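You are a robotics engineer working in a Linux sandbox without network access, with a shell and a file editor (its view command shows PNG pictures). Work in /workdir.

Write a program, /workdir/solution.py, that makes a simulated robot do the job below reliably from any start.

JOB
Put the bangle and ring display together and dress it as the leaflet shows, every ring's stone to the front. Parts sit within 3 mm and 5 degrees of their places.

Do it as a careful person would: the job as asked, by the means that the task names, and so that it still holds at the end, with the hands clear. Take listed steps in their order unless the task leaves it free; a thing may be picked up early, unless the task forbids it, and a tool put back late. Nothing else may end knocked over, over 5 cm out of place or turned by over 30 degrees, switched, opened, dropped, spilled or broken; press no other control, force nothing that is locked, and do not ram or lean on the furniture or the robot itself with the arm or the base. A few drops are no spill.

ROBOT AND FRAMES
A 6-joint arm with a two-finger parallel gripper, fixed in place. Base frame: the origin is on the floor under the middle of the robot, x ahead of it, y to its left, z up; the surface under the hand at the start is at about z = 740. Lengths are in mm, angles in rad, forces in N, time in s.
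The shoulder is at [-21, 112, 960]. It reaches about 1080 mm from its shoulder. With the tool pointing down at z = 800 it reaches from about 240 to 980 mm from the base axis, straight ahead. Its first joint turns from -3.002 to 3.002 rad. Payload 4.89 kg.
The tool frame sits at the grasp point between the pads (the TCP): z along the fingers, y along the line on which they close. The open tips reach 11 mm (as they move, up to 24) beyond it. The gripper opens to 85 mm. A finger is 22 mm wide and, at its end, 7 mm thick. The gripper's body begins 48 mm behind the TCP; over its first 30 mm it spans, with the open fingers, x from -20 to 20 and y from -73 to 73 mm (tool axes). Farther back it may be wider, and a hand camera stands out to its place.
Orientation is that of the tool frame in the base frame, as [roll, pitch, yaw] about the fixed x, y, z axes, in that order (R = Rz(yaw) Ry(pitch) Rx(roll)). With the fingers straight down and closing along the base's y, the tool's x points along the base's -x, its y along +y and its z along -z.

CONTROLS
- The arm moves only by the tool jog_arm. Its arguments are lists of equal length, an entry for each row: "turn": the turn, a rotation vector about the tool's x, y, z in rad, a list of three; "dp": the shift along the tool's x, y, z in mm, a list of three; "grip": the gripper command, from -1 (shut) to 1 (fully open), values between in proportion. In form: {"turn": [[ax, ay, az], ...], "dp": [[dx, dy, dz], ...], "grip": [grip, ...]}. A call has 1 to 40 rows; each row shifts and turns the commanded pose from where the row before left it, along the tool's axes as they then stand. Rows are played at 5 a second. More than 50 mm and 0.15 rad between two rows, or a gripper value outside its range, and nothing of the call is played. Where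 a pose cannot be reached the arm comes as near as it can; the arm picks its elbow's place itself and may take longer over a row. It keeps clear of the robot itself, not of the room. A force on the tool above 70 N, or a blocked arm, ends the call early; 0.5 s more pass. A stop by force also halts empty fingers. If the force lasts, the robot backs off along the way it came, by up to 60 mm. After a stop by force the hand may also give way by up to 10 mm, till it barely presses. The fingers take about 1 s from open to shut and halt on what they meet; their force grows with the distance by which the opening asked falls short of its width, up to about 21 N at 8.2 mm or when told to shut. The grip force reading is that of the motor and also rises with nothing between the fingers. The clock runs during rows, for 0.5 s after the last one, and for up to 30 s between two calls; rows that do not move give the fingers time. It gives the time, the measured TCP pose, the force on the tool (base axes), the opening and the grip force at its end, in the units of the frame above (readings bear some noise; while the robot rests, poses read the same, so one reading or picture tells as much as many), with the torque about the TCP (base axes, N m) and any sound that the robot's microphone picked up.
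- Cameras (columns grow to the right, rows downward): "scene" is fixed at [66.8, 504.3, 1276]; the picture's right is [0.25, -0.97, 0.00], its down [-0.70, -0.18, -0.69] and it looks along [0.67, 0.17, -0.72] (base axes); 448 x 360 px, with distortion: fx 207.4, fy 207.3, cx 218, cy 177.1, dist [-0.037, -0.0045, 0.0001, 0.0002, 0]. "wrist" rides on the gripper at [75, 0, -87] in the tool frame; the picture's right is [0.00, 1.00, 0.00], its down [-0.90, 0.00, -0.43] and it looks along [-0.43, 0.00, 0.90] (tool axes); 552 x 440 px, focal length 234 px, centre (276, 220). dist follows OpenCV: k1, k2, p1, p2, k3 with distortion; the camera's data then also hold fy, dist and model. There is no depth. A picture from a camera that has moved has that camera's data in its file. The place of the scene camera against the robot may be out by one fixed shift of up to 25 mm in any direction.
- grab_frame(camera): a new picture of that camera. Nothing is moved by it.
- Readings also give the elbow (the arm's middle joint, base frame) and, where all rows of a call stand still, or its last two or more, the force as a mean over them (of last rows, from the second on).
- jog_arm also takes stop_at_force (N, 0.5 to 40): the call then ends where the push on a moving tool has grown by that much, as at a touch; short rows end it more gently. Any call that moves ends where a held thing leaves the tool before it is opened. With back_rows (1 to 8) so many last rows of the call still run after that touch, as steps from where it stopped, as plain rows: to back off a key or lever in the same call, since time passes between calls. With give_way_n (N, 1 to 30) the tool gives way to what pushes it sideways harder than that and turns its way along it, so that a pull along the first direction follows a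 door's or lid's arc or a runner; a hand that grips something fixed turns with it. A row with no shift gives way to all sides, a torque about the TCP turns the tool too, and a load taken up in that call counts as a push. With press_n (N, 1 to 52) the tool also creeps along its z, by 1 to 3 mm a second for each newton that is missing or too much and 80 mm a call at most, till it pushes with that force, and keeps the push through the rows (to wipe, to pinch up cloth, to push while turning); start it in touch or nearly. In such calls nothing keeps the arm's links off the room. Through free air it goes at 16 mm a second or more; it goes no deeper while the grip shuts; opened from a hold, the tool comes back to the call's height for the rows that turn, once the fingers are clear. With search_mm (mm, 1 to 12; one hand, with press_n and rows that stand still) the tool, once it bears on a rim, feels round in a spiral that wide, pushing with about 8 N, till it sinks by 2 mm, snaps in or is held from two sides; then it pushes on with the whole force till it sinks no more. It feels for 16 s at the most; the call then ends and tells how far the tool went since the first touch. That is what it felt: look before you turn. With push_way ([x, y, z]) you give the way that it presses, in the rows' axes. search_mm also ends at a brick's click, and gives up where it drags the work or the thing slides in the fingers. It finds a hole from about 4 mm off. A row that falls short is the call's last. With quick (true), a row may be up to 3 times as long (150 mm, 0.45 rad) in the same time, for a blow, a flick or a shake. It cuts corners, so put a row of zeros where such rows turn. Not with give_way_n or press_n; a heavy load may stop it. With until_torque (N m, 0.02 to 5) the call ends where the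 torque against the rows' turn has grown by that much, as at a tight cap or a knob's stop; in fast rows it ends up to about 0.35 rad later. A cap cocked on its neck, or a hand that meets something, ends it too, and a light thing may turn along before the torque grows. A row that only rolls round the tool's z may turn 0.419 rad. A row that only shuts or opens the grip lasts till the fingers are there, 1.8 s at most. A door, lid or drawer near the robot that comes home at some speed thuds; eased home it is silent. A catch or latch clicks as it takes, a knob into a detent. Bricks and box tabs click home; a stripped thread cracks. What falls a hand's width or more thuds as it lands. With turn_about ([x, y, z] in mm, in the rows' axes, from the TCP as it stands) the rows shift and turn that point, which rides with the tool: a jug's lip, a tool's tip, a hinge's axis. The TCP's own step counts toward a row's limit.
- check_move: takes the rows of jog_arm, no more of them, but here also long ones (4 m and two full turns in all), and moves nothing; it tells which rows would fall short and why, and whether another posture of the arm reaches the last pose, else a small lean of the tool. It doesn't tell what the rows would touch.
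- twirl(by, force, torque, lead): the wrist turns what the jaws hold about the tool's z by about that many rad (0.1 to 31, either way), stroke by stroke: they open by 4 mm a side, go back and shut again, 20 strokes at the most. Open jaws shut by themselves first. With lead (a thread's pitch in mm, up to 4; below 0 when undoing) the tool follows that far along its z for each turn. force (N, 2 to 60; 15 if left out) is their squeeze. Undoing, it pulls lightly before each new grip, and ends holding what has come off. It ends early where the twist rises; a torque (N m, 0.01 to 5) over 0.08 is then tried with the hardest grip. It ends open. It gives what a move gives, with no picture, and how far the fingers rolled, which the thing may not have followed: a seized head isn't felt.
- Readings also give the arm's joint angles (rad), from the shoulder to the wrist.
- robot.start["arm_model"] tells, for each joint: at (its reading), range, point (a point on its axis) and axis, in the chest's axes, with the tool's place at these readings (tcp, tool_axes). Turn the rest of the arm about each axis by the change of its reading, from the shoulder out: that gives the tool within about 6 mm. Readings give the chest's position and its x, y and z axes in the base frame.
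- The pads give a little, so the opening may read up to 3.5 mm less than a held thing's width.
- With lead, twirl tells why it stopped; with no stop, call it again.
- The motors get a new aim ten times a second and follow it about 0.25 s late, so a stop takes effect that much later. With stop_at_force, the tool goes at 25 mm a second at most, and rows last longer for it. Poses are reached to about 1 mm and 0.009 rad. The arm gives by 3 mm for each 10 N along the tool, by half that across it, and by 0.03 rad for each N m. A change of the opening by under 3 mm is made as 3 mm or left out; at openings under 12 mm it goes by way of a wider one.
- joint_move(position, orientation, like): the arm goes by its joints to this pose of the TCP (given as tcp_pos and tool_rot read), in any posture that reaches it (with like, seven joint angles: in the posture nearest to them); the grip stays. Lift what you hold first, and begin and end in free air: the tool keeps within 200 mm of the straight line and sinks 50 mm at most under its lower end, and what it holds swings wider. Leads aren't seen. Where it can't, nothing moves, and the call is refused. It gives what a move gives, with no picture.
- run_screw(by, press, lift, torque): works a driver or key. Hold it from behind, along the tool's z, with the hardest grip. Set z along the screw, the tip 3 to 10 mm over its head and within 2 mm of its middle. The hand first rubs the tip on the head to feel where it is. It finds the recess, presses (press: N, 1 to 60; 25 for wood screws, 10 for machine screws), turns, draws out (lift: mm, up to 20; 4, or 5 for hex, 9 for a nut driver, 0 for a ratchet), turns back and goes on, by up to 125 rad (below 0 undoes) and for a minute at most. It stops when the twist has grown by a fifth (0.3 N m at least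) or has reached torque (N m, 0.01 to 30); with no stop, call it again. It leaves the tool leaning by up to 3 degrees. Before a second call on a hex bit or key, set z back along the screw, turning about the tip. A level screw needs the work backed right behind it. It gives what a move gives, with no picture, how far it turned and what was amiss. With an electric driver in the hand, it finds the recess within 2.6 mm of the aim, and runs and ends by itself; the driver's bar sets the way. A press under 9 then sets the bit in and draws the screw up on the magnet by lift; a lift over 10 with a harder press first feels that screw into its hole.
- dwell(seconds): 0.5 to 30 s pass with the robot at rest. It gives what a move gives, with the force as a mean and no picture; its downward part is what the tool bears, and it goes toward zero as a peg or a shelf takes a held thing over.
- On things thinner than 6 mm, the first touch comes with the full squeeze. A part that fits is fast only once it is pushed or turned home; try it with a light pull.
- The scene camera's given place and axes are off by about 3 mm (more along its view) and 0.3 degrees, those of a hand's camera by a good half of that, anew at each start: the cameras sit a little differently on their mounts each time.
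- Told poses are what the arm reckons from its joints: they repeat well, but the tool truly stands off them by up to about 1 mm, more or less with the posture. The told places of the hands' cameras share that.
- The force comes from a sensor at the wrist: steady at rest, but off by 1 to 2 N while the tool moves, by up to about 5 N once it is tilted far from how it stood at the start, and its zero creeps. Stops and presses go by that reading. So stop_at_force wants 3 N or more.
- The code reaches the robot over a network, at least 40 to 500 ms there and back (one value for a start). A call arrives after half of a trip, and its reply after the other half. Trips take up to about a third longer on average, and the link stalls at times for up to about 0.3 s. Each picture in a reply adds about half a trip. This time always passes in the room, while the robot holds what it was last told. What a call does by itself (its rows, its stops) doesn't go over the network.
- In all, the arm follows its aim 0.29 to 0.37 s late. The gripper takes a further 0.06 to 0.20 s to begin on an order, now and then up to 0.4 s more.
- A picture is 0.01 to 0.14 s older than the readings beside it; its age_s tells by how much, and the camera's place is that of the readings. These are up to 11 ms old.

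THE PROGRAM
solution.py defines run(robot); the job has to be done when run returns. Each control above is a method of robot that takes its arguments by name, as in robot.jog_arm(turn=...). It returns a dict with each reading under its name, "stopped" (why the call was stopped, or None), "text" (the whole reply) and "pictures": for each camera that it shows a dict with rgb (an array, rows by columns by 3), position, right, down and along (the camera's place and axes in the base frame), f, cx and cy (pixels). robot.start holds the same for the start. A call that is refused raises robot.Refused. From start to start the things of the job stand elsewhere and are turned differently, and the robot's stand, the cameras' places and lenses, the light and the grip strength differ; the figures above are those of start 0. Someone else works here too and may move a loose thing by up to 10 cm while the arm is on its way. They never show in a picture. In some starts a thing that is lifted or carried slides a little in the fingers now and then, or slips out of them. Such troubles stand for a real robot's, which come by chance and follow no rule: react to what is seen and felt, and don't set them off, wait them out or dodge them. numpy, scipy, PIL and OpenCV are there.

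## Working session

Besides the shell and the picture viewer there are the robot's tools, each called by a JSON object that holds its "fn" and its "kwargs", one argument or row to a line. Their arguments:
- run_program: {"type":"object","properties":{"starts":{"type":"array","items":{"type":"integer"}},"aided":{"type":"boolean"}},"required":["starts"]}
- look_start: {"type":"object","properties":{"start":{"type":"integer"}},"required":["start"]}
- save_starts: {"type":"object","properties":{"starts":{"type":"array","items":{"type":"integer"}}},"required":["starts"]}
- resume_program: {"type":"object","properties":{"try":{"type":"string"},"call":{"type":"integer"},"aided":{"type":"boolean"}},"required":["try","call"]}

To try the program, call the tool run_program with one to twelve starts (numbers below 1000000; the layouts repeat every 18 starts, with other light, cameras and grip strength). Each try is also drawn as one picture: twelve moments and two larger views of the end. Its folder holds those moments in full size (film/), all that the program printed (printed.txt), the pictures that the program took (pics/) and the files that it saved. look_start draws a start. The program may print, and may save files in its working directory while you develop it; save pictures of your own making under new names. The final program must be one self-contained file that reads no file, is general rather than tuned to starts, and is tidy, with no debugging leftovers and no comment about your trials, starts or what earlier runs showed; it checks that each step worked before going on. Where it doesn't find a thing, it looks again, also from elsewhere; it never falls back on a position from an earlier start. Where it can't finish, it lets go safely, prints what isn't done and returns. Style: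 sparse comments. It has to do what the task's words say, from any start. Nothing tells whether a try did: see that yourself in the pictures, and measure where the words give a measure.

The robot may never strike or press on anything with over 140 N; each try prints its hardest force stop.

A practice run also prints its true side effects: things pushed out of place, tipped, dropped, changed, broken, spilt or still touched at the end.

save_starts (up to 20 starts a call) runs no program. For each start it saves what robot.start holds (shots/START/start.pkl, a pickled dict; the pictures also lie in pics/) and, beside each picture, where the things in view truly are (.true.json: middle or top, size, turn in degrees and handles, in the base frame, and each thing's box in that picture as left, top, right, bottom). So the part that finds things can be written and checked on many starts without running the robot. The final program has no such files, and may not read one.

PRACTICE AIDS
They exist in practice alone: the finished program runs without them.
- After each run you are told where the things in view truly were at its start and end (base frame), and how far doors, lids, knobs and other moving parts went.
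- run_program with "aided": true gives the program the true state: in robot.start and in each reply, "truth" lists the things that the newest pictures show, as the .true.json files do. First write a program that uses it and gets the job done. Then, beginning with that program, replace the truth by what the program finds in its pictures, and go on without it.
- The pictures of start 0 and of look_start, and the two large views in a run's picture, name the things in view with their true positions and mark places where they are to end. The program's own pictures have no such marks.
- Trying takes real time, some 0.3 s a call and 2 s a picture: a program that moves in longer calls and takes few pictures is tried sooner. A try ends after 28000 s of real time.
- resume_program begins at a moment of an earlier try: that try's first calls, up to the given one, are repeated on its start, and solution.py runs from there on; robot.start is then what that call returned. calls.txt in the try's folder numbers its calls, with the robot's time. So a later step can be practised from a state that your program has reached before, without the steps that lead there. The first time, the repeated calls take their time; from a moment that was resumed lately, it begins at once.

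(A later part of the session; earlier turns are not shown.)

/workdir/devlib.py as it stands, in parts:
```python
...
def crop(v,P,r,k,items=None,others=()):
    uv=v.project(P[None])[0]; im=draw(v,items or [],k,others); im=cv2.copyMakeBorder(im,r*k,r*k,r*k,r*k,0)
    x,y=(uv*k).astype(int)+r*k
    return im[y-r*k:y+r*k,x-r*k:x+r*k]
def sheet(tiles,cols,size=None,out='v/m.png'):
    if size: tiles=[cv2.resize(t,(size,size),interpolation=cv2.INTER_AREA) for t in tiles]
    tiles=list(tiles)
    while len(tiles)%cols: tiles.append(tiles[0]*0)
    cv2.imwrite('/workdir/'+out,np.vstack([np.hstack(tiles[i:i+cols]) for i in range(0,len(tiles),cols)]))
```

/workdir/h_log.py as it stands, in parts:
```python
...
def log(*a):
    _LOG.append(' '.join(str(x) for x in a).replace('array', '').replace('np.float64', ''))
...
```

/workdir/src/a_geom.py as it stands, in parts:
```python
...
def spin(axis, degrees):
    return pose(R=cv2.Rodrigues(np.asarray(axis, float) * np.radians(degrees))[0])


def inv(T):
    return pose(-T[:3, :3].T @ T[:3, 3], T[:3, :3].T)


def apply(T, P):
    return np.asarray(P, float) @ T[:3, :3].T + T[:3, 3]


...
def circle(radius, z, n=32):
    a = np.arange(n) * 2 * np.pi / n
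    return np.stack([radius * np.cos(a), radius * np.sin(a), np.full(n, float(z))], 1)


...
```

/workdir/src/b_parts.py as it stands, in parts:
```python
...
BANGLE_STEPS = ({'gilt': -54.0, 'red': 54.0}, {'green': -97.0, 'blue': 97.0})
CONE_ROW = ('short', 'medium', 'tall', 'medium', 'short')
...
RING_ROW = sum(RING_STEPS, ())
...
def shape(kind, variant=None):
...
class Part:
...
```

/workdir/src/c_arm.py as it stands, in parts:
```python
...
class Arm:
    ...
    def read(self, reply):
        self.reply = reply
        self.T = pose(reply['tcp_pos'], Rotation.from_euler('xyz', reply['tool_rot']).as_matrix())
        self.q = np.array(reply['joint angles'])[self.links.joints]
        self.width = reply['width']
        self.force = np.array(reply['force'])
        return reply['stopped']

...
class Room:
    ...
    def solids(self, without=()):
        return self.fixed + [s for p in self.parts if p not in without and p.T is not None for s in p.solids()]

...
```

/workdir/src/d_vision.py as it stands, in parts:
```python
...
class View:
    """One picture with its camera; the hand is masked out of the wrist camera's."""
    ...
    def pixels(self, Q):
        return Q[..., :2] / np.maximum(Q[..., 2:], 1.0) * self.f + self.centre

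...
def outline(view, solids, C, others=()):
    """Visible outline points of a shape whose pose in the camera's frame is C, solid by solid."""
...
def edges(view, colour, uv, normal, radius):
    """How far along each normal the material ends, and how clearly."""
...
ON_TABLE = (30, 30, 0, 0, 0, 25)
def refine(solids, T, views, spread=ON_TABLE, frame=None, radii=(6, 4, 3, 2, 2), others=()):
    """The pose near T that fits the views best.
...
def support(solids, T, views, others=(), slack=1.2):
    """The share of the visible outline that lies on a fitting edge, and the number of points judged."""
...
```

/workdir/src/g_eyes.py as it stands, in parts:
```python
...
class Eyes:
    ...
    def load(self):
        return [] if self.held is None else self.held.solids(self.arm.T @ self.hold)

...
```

```bash
cd /workdir; cat runs/012_start5/printed.txt | tail -8; grep -v candidates runs/012_start5/log.txt | tr '\n' '|' | sed 's/|#/ #/g' | tr '|' '\n' | cut -c1-150 | tail -62
```

```text
 MISS tall cone [-0.77 -1.32  4.02] 0.1
 TRUE tall cone [-1.    0.59 42.  ] 134.2 0
pick medium cone fit 23.8 tilt 28 28 #103
 sight medium cone 0.87 [0.42 0.23 0.  ] [0. 0. 0.] #105
 sight medium cone 0.87 [0.18 0.14 0.  ] [ 0.  0. -0.]
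  at [-0.16 -0.23  0.23] [-0.8 -0.4  1.3] #110
 hold medium cone w 30.8 [0.71 0.71] [-0.23  0.18 -0.18] [-0.04  0.15 -0.02] #112
 hold medium cone w 30.0 [0.41 0.4  0.4 ] [-0.26 -0.02 -0.19] [ 0.05 -1.    0.02]
 align 0.46 521 [-1.    0.75  0.  ] [0.13]
  push 6 [-0.04  0.22 12.63] [-0.5  0.   0.7]
  search stopped in row 2: it sank and bears again, or is held from two sides; the commanded pose is now the measured one [-0.34 -0.48  0.23] [-0.7 -0
  push 15 [0.   0.1  0.23] [-0.5 -0.1  1.3] #120
 align 0.48 545 [-1.    1.37  0.  ] [0.31]
 sight medium cone 0.59 [ 0.29 -1.24  1.71] [-0.37 -0.24 -0.  ]
 MISS medium cone [-0.86 -0.94  1.71] 0.4
 TRUE medium cone [ 0.12  1.97 34.  ] -44.8 0
pick short cone fit 23.8 tilt 28 28 #123
 sight short cone 0.88 [0.49 0.9  0.  ] [0. 0. 0.] #125
 sight short cone 0.9 [-0.69  0.06  0.  ] [0. 0. 0.]
  at [-0.12  0.62  0.14] [-0.4 -0.4  0.8] #130
 hold short cone w 30.8 [0.67 0.67] [0.37 0.22 0.28] [-0.    0.95 -0.  ] #132
 hold short cone w 30.8 [0.69 0.7 ] [-0.35 -0.16 -0.26] [-0.    0.65 -0.  ]
 align 0.4 590 [-1.1  0.4  0. ] [-0.14] #135 #137
 stand [0.6  0.67 0.67] [(([-1.43,  0.98]), ([0.03])), (([-33.32, -45.94]), ([0.1])), (([-33.32, -45.93]), ([0.09]))] #139 #141
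 stand [0.6] [(([0.44, 0.08]), ([-0.02]))] #143
 hold short cone w 29.6 [0.22 0.25 0.32] [2.13 0.01 1.58] [-0.   -0.99 -0.  ]
 align 0.34 620 [ 0.47 -0.7   0.  ] [-0.12] #146 #148
 stand [0.67 0.67 0.31] [(([-0.31,  0.03]), ([0.06])), (([-0.32,  0.02]), ([0.06])), (([15.39, 23.39]), ([0.03]))] #150 #152
 stand [0.59] [(([ 0.63, -0.12]), ([-0.1]))] #154
 hold short cone w 29.6 [0.25 0.26 0.3 ] [2.48 0.02 1.84] [-0.    1.52 -0.  ]
 align 0.34 615 [-0.26 -0.41  0.  ] [-0.11] #157 #159
 stand [0.67 0.67 0.31] [(([-0.66,  0.18]), ([0.11])), (([-0.67,  0.18]), ([0.11])), (([14.88, 23.3 ]), ([0.07]))] #161 #163
 stand [0.6] [(([ 0.52, -0.06]), ([-0.09]))] #165
 hold short cone w 29.6 [0.26 0.28 0.3 ] [2.39 0.01 1.78] [-0.   -0.46 -0.  ]
 align 0.34 616 [ 0.13 -0.79  0.  ] [-0.11] #168 #170
 stand [0.67 0.67 0.31] [(([-0.44, -0.07]), ([0.03])), (([-0.44, -0.07]), ([0.03])), (([15.21, 23.09]), ([0.04]))] #172 #174
 stand [0.59] [(([0.07, 0.12]), ([-0.04]))]
TROUBLE short cone the short cone cannot be lined up #176
 hold short cone w 29.6 [0.28 0.26 0.29] [0.2  0.05 0.15] [-0.    1.16 -0.  ] #178
 hold short cone w 29.6 [0.36 0.42 0.79] [ 13.1   -0.21 -22.44] [-0.04 -9.9  -0.02]
TROUBLE short cone the hand was stopped: stopped in row 4: the force on the tool passed its limit at 70 N (the readings are from after the stop); the 
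 hold short cone w 29.6 [0.8 0.8] [-0.57 -0.04 -0.45] [-0.01 -1.22 -0.01]
TROUBLE orange ring there is no place to put the short cone down #183
 hold short cone w 29.6 [0.79 0.79] [-0.34 -0.01 -0.27] [-0.01 -0.93 -0.  ]
TROUBLE orange ring there is no place to put the short cone down #185
 hold short cone w 29.6 [0.8  0.82] [-0.22 -0.03 -0.17] [-0.01 -0.65 -0.01]
TROUBLE blue ring there is no place to put the short cone down #187
 hold short cone w 29.6 [0.78 0.79] [-0.22  0.01 -0.17] [ 0.   -0.57  0.  ]
TROUBLE blue ring there is no place to put the short cone down #189
 hold short cone w 29.6 [0.75 0.76] [-0.16 -0.   -0.13] [-0.   -0.42 -0.  ]
TROUBLE purple ring there is no place to put the short cone down #191
 hold short cone w 29.6 [0.8  0.81] [-0.1   0.   -0.08] [-0.   -0.32  0.  ]
TROUBLE purple ring there is no place to put the short cone down #193
 hold short cone w 29.6 [0.81 0.82] [-0.06 -0.01 -0.05] [-0.   -0.18 -0.  ]
TROUBLE green ring there is no place to put the short cone down #195
 hold short cone w 29.6 [0.77 0.8 ] [-0.04  0.01 -0.03] [-0.   -0.06 -0.  ]
TROUBLE green ring there is no place to put the short cone down #197
 hold short cone w 29.6 [0.75 0.76] [-0.02 -0.01 -0.01] [-0.   -0.04 -0.  ]
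TROUBLE pink ring there is no place to put the short cone down #199
 hold short cone w 29.6 [0.75 0.77] [-0.03 -0.01 -0.02] [-0.01 -0.07 -0.01]
TROUBLE pink ring there is no place to put the short cone down
cpu 59
```

```bash
cd /workdir && cat > lg.sh <<'EOF'
#!/bin/bash
grep -v candidates runs/$1/log.txt | tr '\n' '|' | sed 's/|#/ #/g' | tr '|' '\n' | sed -E 's/\[ +/[/g; s/ +\]/]/g; s/  +/ /g' | cut -c1-${2:-150}
EOF
chmod +x lg.sh; ./lg.sh 012_start3 | grep -E "ring|truth|HELP|calib|seated|TROUBLE|push|search|cpu" | head -120
```

```text
calibrate [-0.66 -0.28 -0.04 -0.58 3. -2.4 0.15 -0.03 0.08] #19 #21 #23 #25 #27 #29 #31
 sight orange ring 0.18 [0.99 -3.82 0.] [-0. -0. -94.1]
 vs truth [0.4 -0.98] -0.8
 HELPED #33
 sight blue ring 0.29 [-2.74 1.7 0.] [-0. -0. -162.65]
 vs truth [0.23 -0.78] -0.6
 HELPED #35
 sight purple ring 0.42 [-1.07 0.19 0.] [0. 0. -0.15]
 vs truth [-0.37 -0.82] 0.8
 HELPED #37
 sight green ring 0.32 [-3. 0.76 0.] [-0. -0. -176.32]
 vs truth [0.76 -1.44] -3.8
 HELPED #39
 sight pink ring 0.63 [-1. 0.72 0.] [0. 0. 2.16]
 vs truth [-1.95 0.23] 0.7
 push 6 [-0.12 0.1 0.16] [0.7 -0.9 1.]
 push 15 [-0.2 -0.1 -0.14] [0.1 -0.4 1.7] #59
 push 6 [-0.14 -0.3 0.41] [-0.3 1.2 0.2]
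 push 15 [0.1 0. 0.31] [-0.6 1.3 0.4] #78
 push 6 [0.28 0.04 -0.04] [-0.7 1.1 0.2]
 push 15 [0. -0.2 -0.14] [-0.6 1.1 0.2] #97
 push 6 [0.32 -0.15 11.29] [-0.2 0.8 -0.6]
 search stopped in row 2: it sank and bears again, or is held from two sides; the commanded pose is now the measured one [0.92 -1.05 -0.01] [-0.5 0.7 
 push 15 [0. 0. -0.11] [-0.4 0.7 -0.5] #117
 push 6 [0.23 0.21 11.04] [-0.8 0.6 -0.6]
 search stopped in row 2: it sank and bears again, or is held from two sides; the commanded pose is now the measured one [1.03 -0.49 -0.06] [-0.7 1.1 
 push 15 [0. 0. -0.16] [-0.4 0.8 -0.4] #137
pick orange ring fit 21.9 tilt 0 0 #141
 sight orange ring 0.25 [0.02 0.76 0.] [0. 0. -0.5]
 vs truth [0. 0.] -0.0
 HELPED #143
 sight orange ring 0.29 [0.01 1.1 0.] [0. 0. 1.3]
 vs truth [0. 0.] -0.0
 HELPED
 hold orange ring w 23.1 [0.18 0.17 0.16] [-0.84 -0.02 -0.53] [-0.01 -0.63 -0.71] #150
 hold orange ring w 23.1 [0.25 0.28 0.28] [-1.46 -0.15 -0.92] [0. -2.3 1.13]
 seated stopped in row 12: the force on the tool changed by as much as was asked; the commanded pose now lies on the row's line, as far along as the t
 sight orange ring 0.75 [0.41 0.61 3.67] [0.61 -0.99 -0.34]
 MISS orange ring [-0.32 0.61 2.93] 1.1
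 TRUE orange ring [-0.71 -3.6 -1.04] -0.1 1
pick blue ring fit 20.7 tilt 0 0 #159
 sight blue ring 0.64 [0.3 1.12 0.] [0. 0. 0.51]
 vs truth [-1.15 0.12] 0.5 #161
 sight blue ring 0.51 [0.65 0.18 0.] [0. 0. -0.91]
 vs truth [-1.43 0.73] -0.4
 hold blue ring w 23.1 [0.33 0.33 0.34] [0.34 -0. 0.21] [-0.01 -1.43 3.17] #168
 hold blue ring w 23.1 [0.26 0.26 0.27] [0.1 -0. 0.06] [-0.02 -0.16 2.7]
 seated stopped in row 15: the force on the tool changed by as much as was asked; the commanded pose now lies on the row's line, as far along as the t
 sight blue ring 0.83 [-0.12 0.03 3.58] [1.19 -1.36 -0.44]
 MISS blue ring [-0.56 0.05 1.88] 1.9
 TRUE blue ring [-0.14 -3.7 -1.5] 0.9 0
pick purple ring fit 19.6 tilt 10 10 #177
 sight purple ring 0.52 [-0.1 0.01 0.] [0. 0. 0.97]
 vs truth [0.08 0.06] 1.0 #179
 sight purple ring 0.56 [-0.06 -0.06 0.] [0. 0. -0.94]
 vs truth [0.09 0.15] 0.0
 hold purple ring w 23.1 [0.27 0.28 0.28] [-0.49 -0.03 -0.31] [0. -1.9 -1.59] #186
 hold purple ring w 23.1 [0.27 0.27 0.3] [-0.69 -0.02 -0.43] [0. -0.18 4.11]
 seated stopped in row 19: the force on the tool changed by as much as was asked; the commanded pose now lies on the row's line, as far along as the t
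 sight purple ring 0.83 [-0.58 -0.54 5.33] [0.79 -1.06 0.26]
 MISS purple ring [-0.42 -0.24 4.17] 1.4
 TRUE purple ring [-0.28 -4.51 -0.96] -0.1 1
pick green ring fit 20.7 tilt 0 0 #195
 sight green ring 0.47 [-0.52 0.68 0.] [0. 0. -1.99]
 vs truth [-0.85 -0.16] -2.0 #197
 sight green ring 0.45 [0.47 0.16 0.] [0. 0. -0.36]
 vs truth [-0.78 0.34] -2.3
 hold green ring w 23.1 [0.31 0.33 0.33] [0.16 -0.05 0.1] [0.01 -1.02 2.36] #204
 hold green ring w 23.1 [0.27 0.27 0.28] [0.29 -0.05 0.18] [-0.03 -0.49 2.81]
 seated stopped in row 15: the force on the tool changed by as much as was asked; the commanded pose now lies on the row's line, as far along as the t
 sight green ring 0.69 [-0.19 -0.39 3.73] [1.79 -0.36 -0.41]
 MISS green ring [-0.55 0.43 2.63] 2.0
 TRUE green ring [-0.42 -3.91 -1.5] 0.9 0
pick pink ring fit 23.3 tilt 0 0 #213
 sight pink ring 0.61 [1.01 0.84 0.] [0. 0. -2.39]
 vs truth [-1.02 1.16] -1.7 #215
 sight pink ring 0.57 [0.1 0.36 0.] [0. 0. -0.88]
 vs truth [-0.95 1.53] -2.5
 hold pink ring w 23.1 [0.39 0.41 0.41] [-0.11 -0.06 -0.07] [-0.02 -2.01 3.39] #222
 hold pink ring w 23.1 [0.44 0.45 0.45] [0.1 0.25 0.07] [-0.01 -1.86 3.5]
 seated stopped in row 12: the force on the tool changed by as much as was asked; the commanded pose now lies on the row's line, as far along as the t
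 sight pink ring 0.75 [0.23 -1.01 4.05] [2.17 0.23 1.03]
 MISS pink ring [0.08 0.29 2.61] 2.5
cpu 37
```

```bash
cd /workdir && cat >> devlib.py <<'EOF'
import pickle
def shot(run,n,_c={}):
    """The view at call n with the job's state: (view, parts, record)."""
    if run not in _c: _c[run]=pickle.load(open(f'/workdir/runs/{run}/shots.pkl','rb'))
    r=_c[run][n]; p=load(glob.glob(f'/workdir/runs/{run}/pics/{n:03d}_wrist.png')[0])
    last=_c[run][max(_c[run])]
    v=View(p,last['grey'],r['tool'],r['width']); v.camera=v.told@last['fix']
    parts=[Part(k) for k in ('leaflet','board','post','bar')]+[Part('bangle',c) for s in BANGLE_STEPS for c in s]+[Part('cone',s,pin=i) for i,s in enumerate(CONE_ROW)]+[Part('ring',c,pin=i) for i,c in enumerate(RING_ROW)]
    for q,(T,m) in zip(parts,r['parts']): q.T,q.mounted=T,m
    if r['held'] is not None: parts[r['held']].T=r['tool']@r['hold']
    return v,parts,r
def shots(run): return sorted(pickle.load(open(f'/workdir/runs/{run}/shots.pkl','rb')))
def overlay(run,n,k=2,only=None):
    v,ps,r=shot(run,n); ps=[p for p in ps[1:] if p.T is not None]
    im=cv2.resize(v.rgb[:,:,::-1].astype(np.uint8),None,fx=k,fy=k,interpolation=cv2.INTER_CUBIC)
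    for p in ps:
        C=inv(v.camera)@p.T
        for s,P,N in outline(v,p.shape,C,[x for q in ps if q is not p for x in q.solids()]):
            uv=v.pixels(apply(C,P)); o,w=edges(v,s.colour,uv,N,2)
            for q,oo,ww in zip(uv,o,w): cv2.circle(im,tuple(np.round((q+.5)*k-.5).astype(int).tolist()),1,(0,255,0) if ww>.4 and abs(oo)<1.2 else (0,0,255),-1 if k>2 else 0)
    cv2.putText(im,str(n),(5,20),0,.7,(0,255,255),2)
    return im
def grid(ims,cols,w=None,out='v/m.png'):
    if w: ims=[cv2.resize(i,(w,int(i.shape[0]*w/i.shape[1])),interpolation=cv2.INTER_AREA) for i in ims]
    sheet(ims,cols,None,out)
EOF
./lg.sh 012_start5 | head -42 | grep -vE "truth|  at|HELP"; python -c "
from devlib import *
grid([overlay('012_start5',n) for n in (112,132,143,176,178,183)],3,640)"; sed -n '176,183p' runs/012_start5/calls.txt
```

```text
#3 #5 #7 #9 #11 #13 #15 #17
calibrate [0.13 -0.79 0.09 0.38 2.05 -4.15 -0.27 0.06 -0.09] #19 #21 #23 #25 #27 #29 #31
 sight orange ring 0.6 [-1.34 0.33 0.] [0. 0. 2.09]
 sight blue ring 0.3 [-2. -2.76 0.] [-0. -0. -138.94]
 sight purple ring 0.46 [-0.28 -1.32 0.] [0. 0. 4.09]
 sight green ring 0.15 [-2.96 1.25 0.] [0. 0. -21.72]
 sight green ring 0.52 [-0.87 -0.49 0.] [0. 0. -5.51]
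 sight pink ring 0.73 [-1.06 -0.33 0.] [0. 0. -0.32]
pick short cone fit 23.5 tilt 28 28 #46
 sight short cone 0.83 [0.89 -0.23 0.] [0. 0. 0.] #48
 sight short cone 0.81 [-0.01 0.4 0.] [0. 0. 0.]
 at [0.25 -0.42 -0.34] [1.2 0.6 -0.6] #53
 hold short cone w 31.2 [0.72 0.72] [-0.45 0.35 -0.34] [-0. 1.7 -0.] #55
 hold short cone w 31.2 [0.46 0.46 0.46] [-0.11 0.19 -0.08] [0. 0.45 0.]
 align 0.7 126 [-0.59 0.27 0.] [-0.13]
 push 6 [-0.38 -0.57 0.2] [0.6 0.7 -0.2]
 push 15 [0.2 -0.2 0.1] [1.1 0.3 1.] #62
 align 0.46 166 [-0.67 0.55 0.] [-0.1]
 sight short cone 0.62 [-0.63 -1.1 0.34] [-1.26 0.03 0.01]
 MISS short cone [-1.26 -0.1 0.34] 1.3
 TRUE short cone [-0.5 0.93 26.] -39.8 0
pick medium cone fit 23.9 tilt 28 28 #65
 sight medium cone 0.88 [0.29 -0.33 0.] [0. 0. -0.] #67
 sight medium cone 0.84 [-0.15 -0.22 0.] [0. 0. -0.]
 at [-0.51 0.01 -0.41] [-0.9 -0.7 1.9] #72
 hold medium cone w 31.2 [0.79 0.78] [-0.09 0.21 -0.07] [0.08 0.18 0.04] #74
 hold medium cone w 31.2 [0.41 0.41 0.41] [-0.1 -0.09 -0.07] [0.04 -0.27 0.02]
 align 0.59 204 [-1.44 -0.26 0.] [-0.15]
 push 6 [-0.35 0.39 -0.31] [-0.6 -0.3 1.2]
 push 15 [0. 0. -0.31] [-0.8 -0.4 1.6] #81
 align 0.65 276 [-1.09 -0.41 0.] [-0.12]
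 sight medium cone 0.68 [0.09 -0. 5.99] [1.83 1.44 -0.02]
 MISS medium cone [0.05 -0.08 5.99] 2.3
 TRUE medium cone [-0.21 1.74 34.] 1.2 0
pick tall cone fit 23.1 tilt 28 28 #84
176 385.2 s grab_frame
177 388.8 s jog_arm
178 388.9 s grab_frame
179 390.5 s jog_arm
180 391.8 s jog_arm
181 391.9 s grab_frame
182 396.2 s jog_arm
183 396.3 s grab_frameTraceback (most recent call last):
  File "<string>", line 3, in <module>
    grid([overlay('012_start5',n) for n in (112,132,143,176,178,183)],3,640)
          ~~~~~~~^^^^^^^^^^^^^^^^
  File "/workdir/devlib.py", line 74, in overlay
    v,ps,r=shot(run,n); ps=[p for p in ps[1:] if p.T is not None]
           ~~~~^^^^^^^
  File "/workdir/devlib.py", line 65, in shot
    r=_c[run][n]; p=load(glob.glob(f'/workdir/runs/{run}/pics/{n:03d}_wrist.png')[0])
                         ~~~~~~~~~~~~~~~~~~~~~~~~~~~~~~~~~~~~~~~~~~~~~~~~~~~~~~~~^^^
IndexError: list index out of range
```

View /workdir/v/m.png

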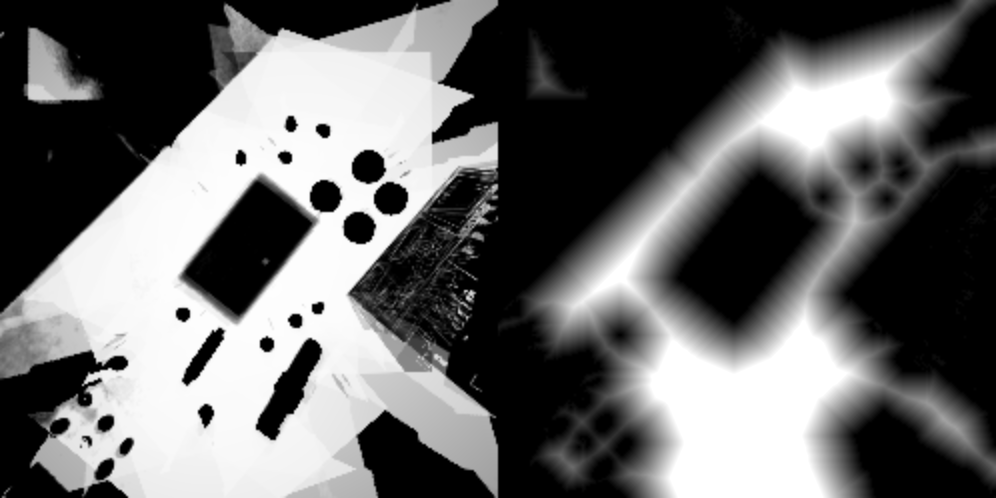

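```bash
cd /workdir && ls runs/012_start5/pics/*.png | xargs -n1 basename | tr '\n' ' ' | cut -c1-700; python -c "
from devlib import *
print(shots('012_start5'))"
```

```text
000_scene.png 000_wrist.png 004_wrist.png 006_wrist.png 009_wrist.png 011_wrist.png 014_wrist.png 017_wrist.png 019_wrist.png 022_wrist.png 024_wrist.png 027_wrist.png 029_wrist.png 032_wrist.png 035_wrist.png 037_wrist.png 040_wrist.png 042_wrist.png 045_wrist.png 049_wrist.png 052_wrist.png 054_wrist.png 060_wrist.png 062_wrist.png 068_wrist.png 070_wrist.png 079_wrist.png 082_wrist.png 084_wrist.png 090_wrist.png 093_wrist.png 101_wrist.png 105_wrist.png 107_wrist.png 112_wrist.png 115_wrist.png 123_wrist.png 126_wrist.png 128_wrist.png 134_wrist.png 136_wrist.png 145_wrist.png 148_wrist.png 151_wrist.png 156_wrist.png 158_wrist.png 162_wrist.png 164_wrist.png 166_wrist.png 169_wrist.png 
[3, 5, 7, 9, 11, 13, 15, 17, 19, 21, 23, 25, 27, 29, 31, 33, 35, 38, 40, 42, 46, 48, 53, 55, 62, 65, 67, 72, 74, 81, 84, 86, 91, 93, 100, 103, 105, 110, 112, 120, 123, 125, 130, 132, 135, 137, 139, 141, 143, 146, 148, 150, 152, 154, 157, 159, 161, 163, 165, 168, 170, 172, 174, 176, 178, 181, 183, 185, 187, 189, 191, 193, 195, 197, 199]
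```

```bash
cd /workdir && python - <<'EOF'
s=open('devlib.py').read()
s=s.replace("p=load(glob.glob(f'/workdir/runs/{run}/pics/{n:03d}_wrist.png')[0])","p=load(sorted(glob.glob(f'/workdir/runs/{run}/pics/*_wrist.png'),key=lambda f:int(os.path.basename(f).split('_')[0]))[1+sorted(_c[run]).index(n)])")
open('devlib.py','w').write(s)
EOF
ls runs/012_start5/pics/*wrist.png | wc -l; python -c "
from devlib import *
print(len(shots('012_start5')))
grid([overlay('012_start5',n) for n in (112,132,143,176,178,183)],3,640)"
```

```text
76
75
```

View /workdir/v/m.png

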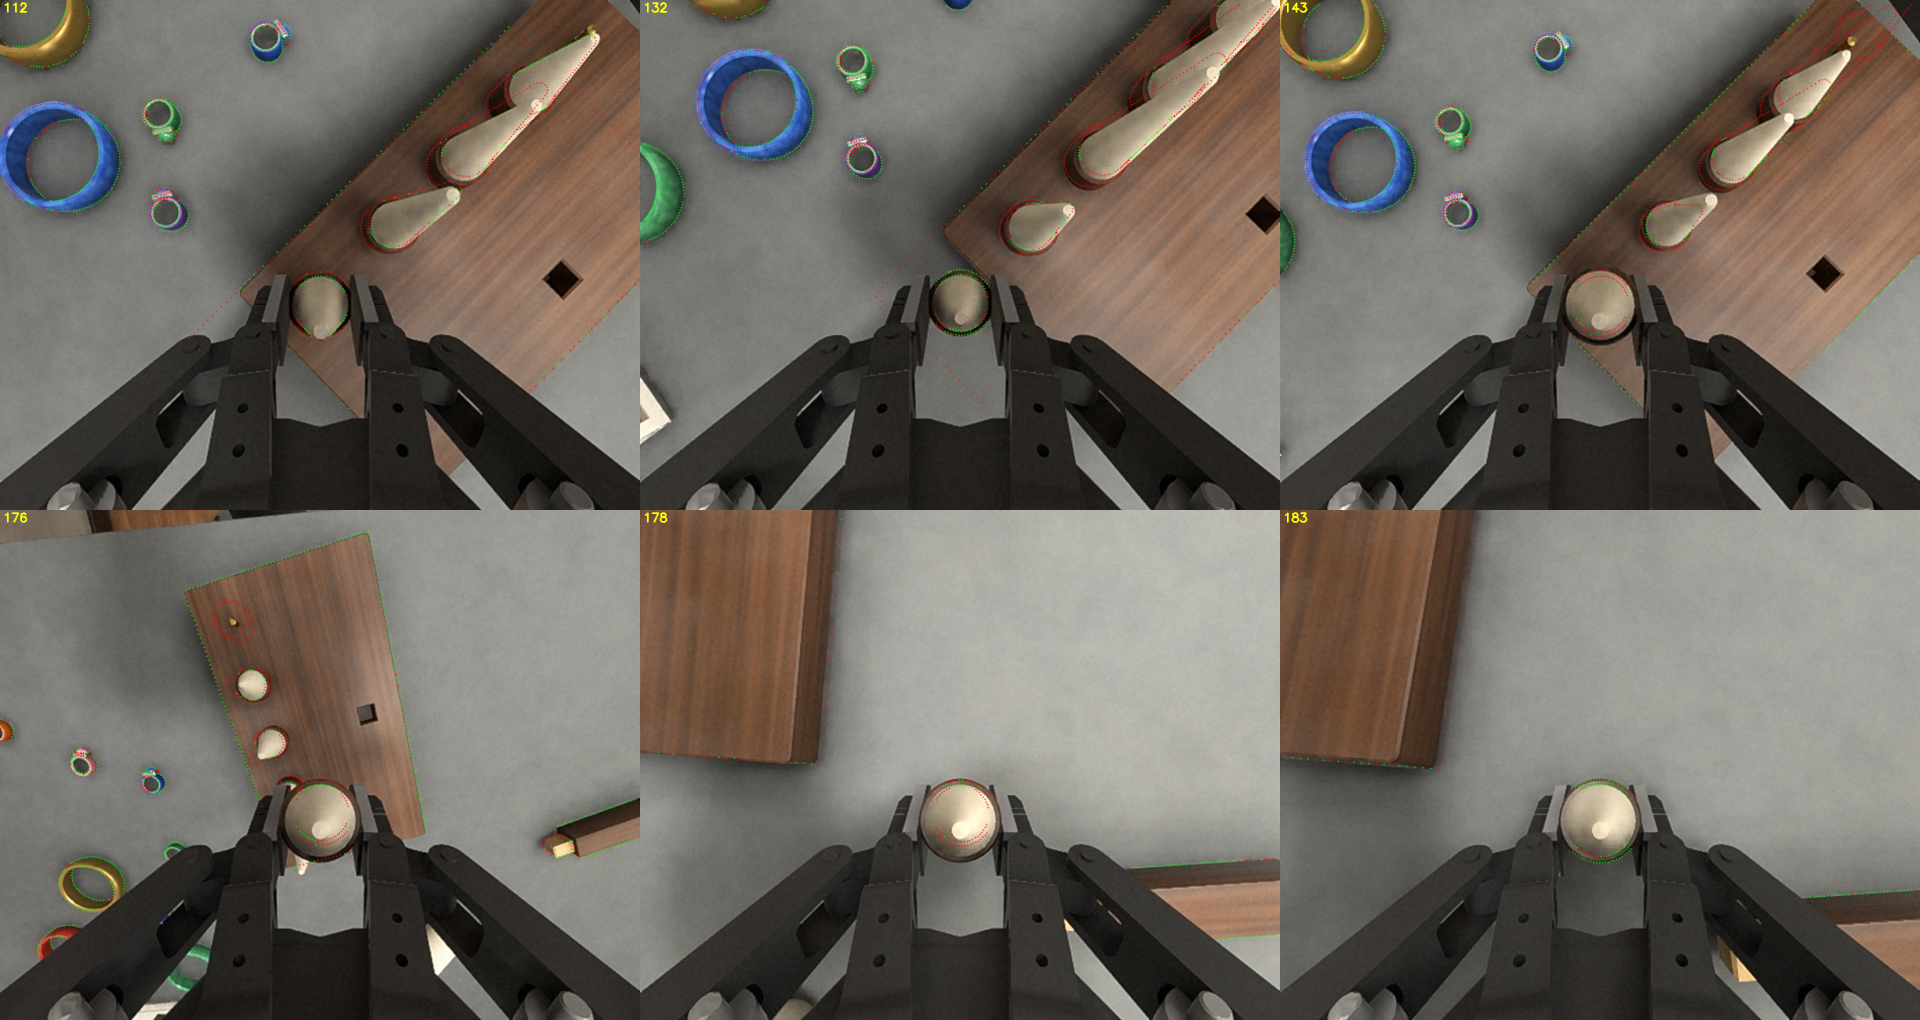

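```bash
cd /workdir
cat > t_ring.py <<'EOF'
from devlib import *
import sys
tiles=[]
for run,ns in (('012_start3',{31:0,33:1,35:2,37:3,39:4,141:0,143:0,148:0,150:0,156:0,161:1,168:1,174:1,186:2,197:3,204:3,210:3,222:4}),('012_start5',{31:0,33:1,35:2,38:3,40:3,42:4})):
    for n,i in ns.items():
        n=min(shots(run),key=lambda m:abs(m-n))
        v,ps,r=shot(run,n); p=ps[13+i]; others=[s for q in ps[1:] if q is not p and q.T is not None for s in q.solids()]
        T=max((refine(p.shape,p.T@spin(Z,a),[v],ON_TABLE,None,(7,5,3,2,2),others) for a in range(0,360,30)),key=lambda T:support(p.shape,T,[v],others)[0])
        d=np.linalg.norm(v.camera[:3,3]-T[:3,3]); rr=int(5600/d); k=max(3,130//rr)
        a=crop(v,T[:3,3],rr,k,[(p.shape,T)],others); cv2.putText(a,'%d %.2f'%(n,support(p.shape,T,[v],others)[0]),(2,14),0,.5,(0,255,255),1)
        tiles+=[a]
sheet(tiles,6,290)
EOF
python t_ring.py
```

```text
(no output)
```

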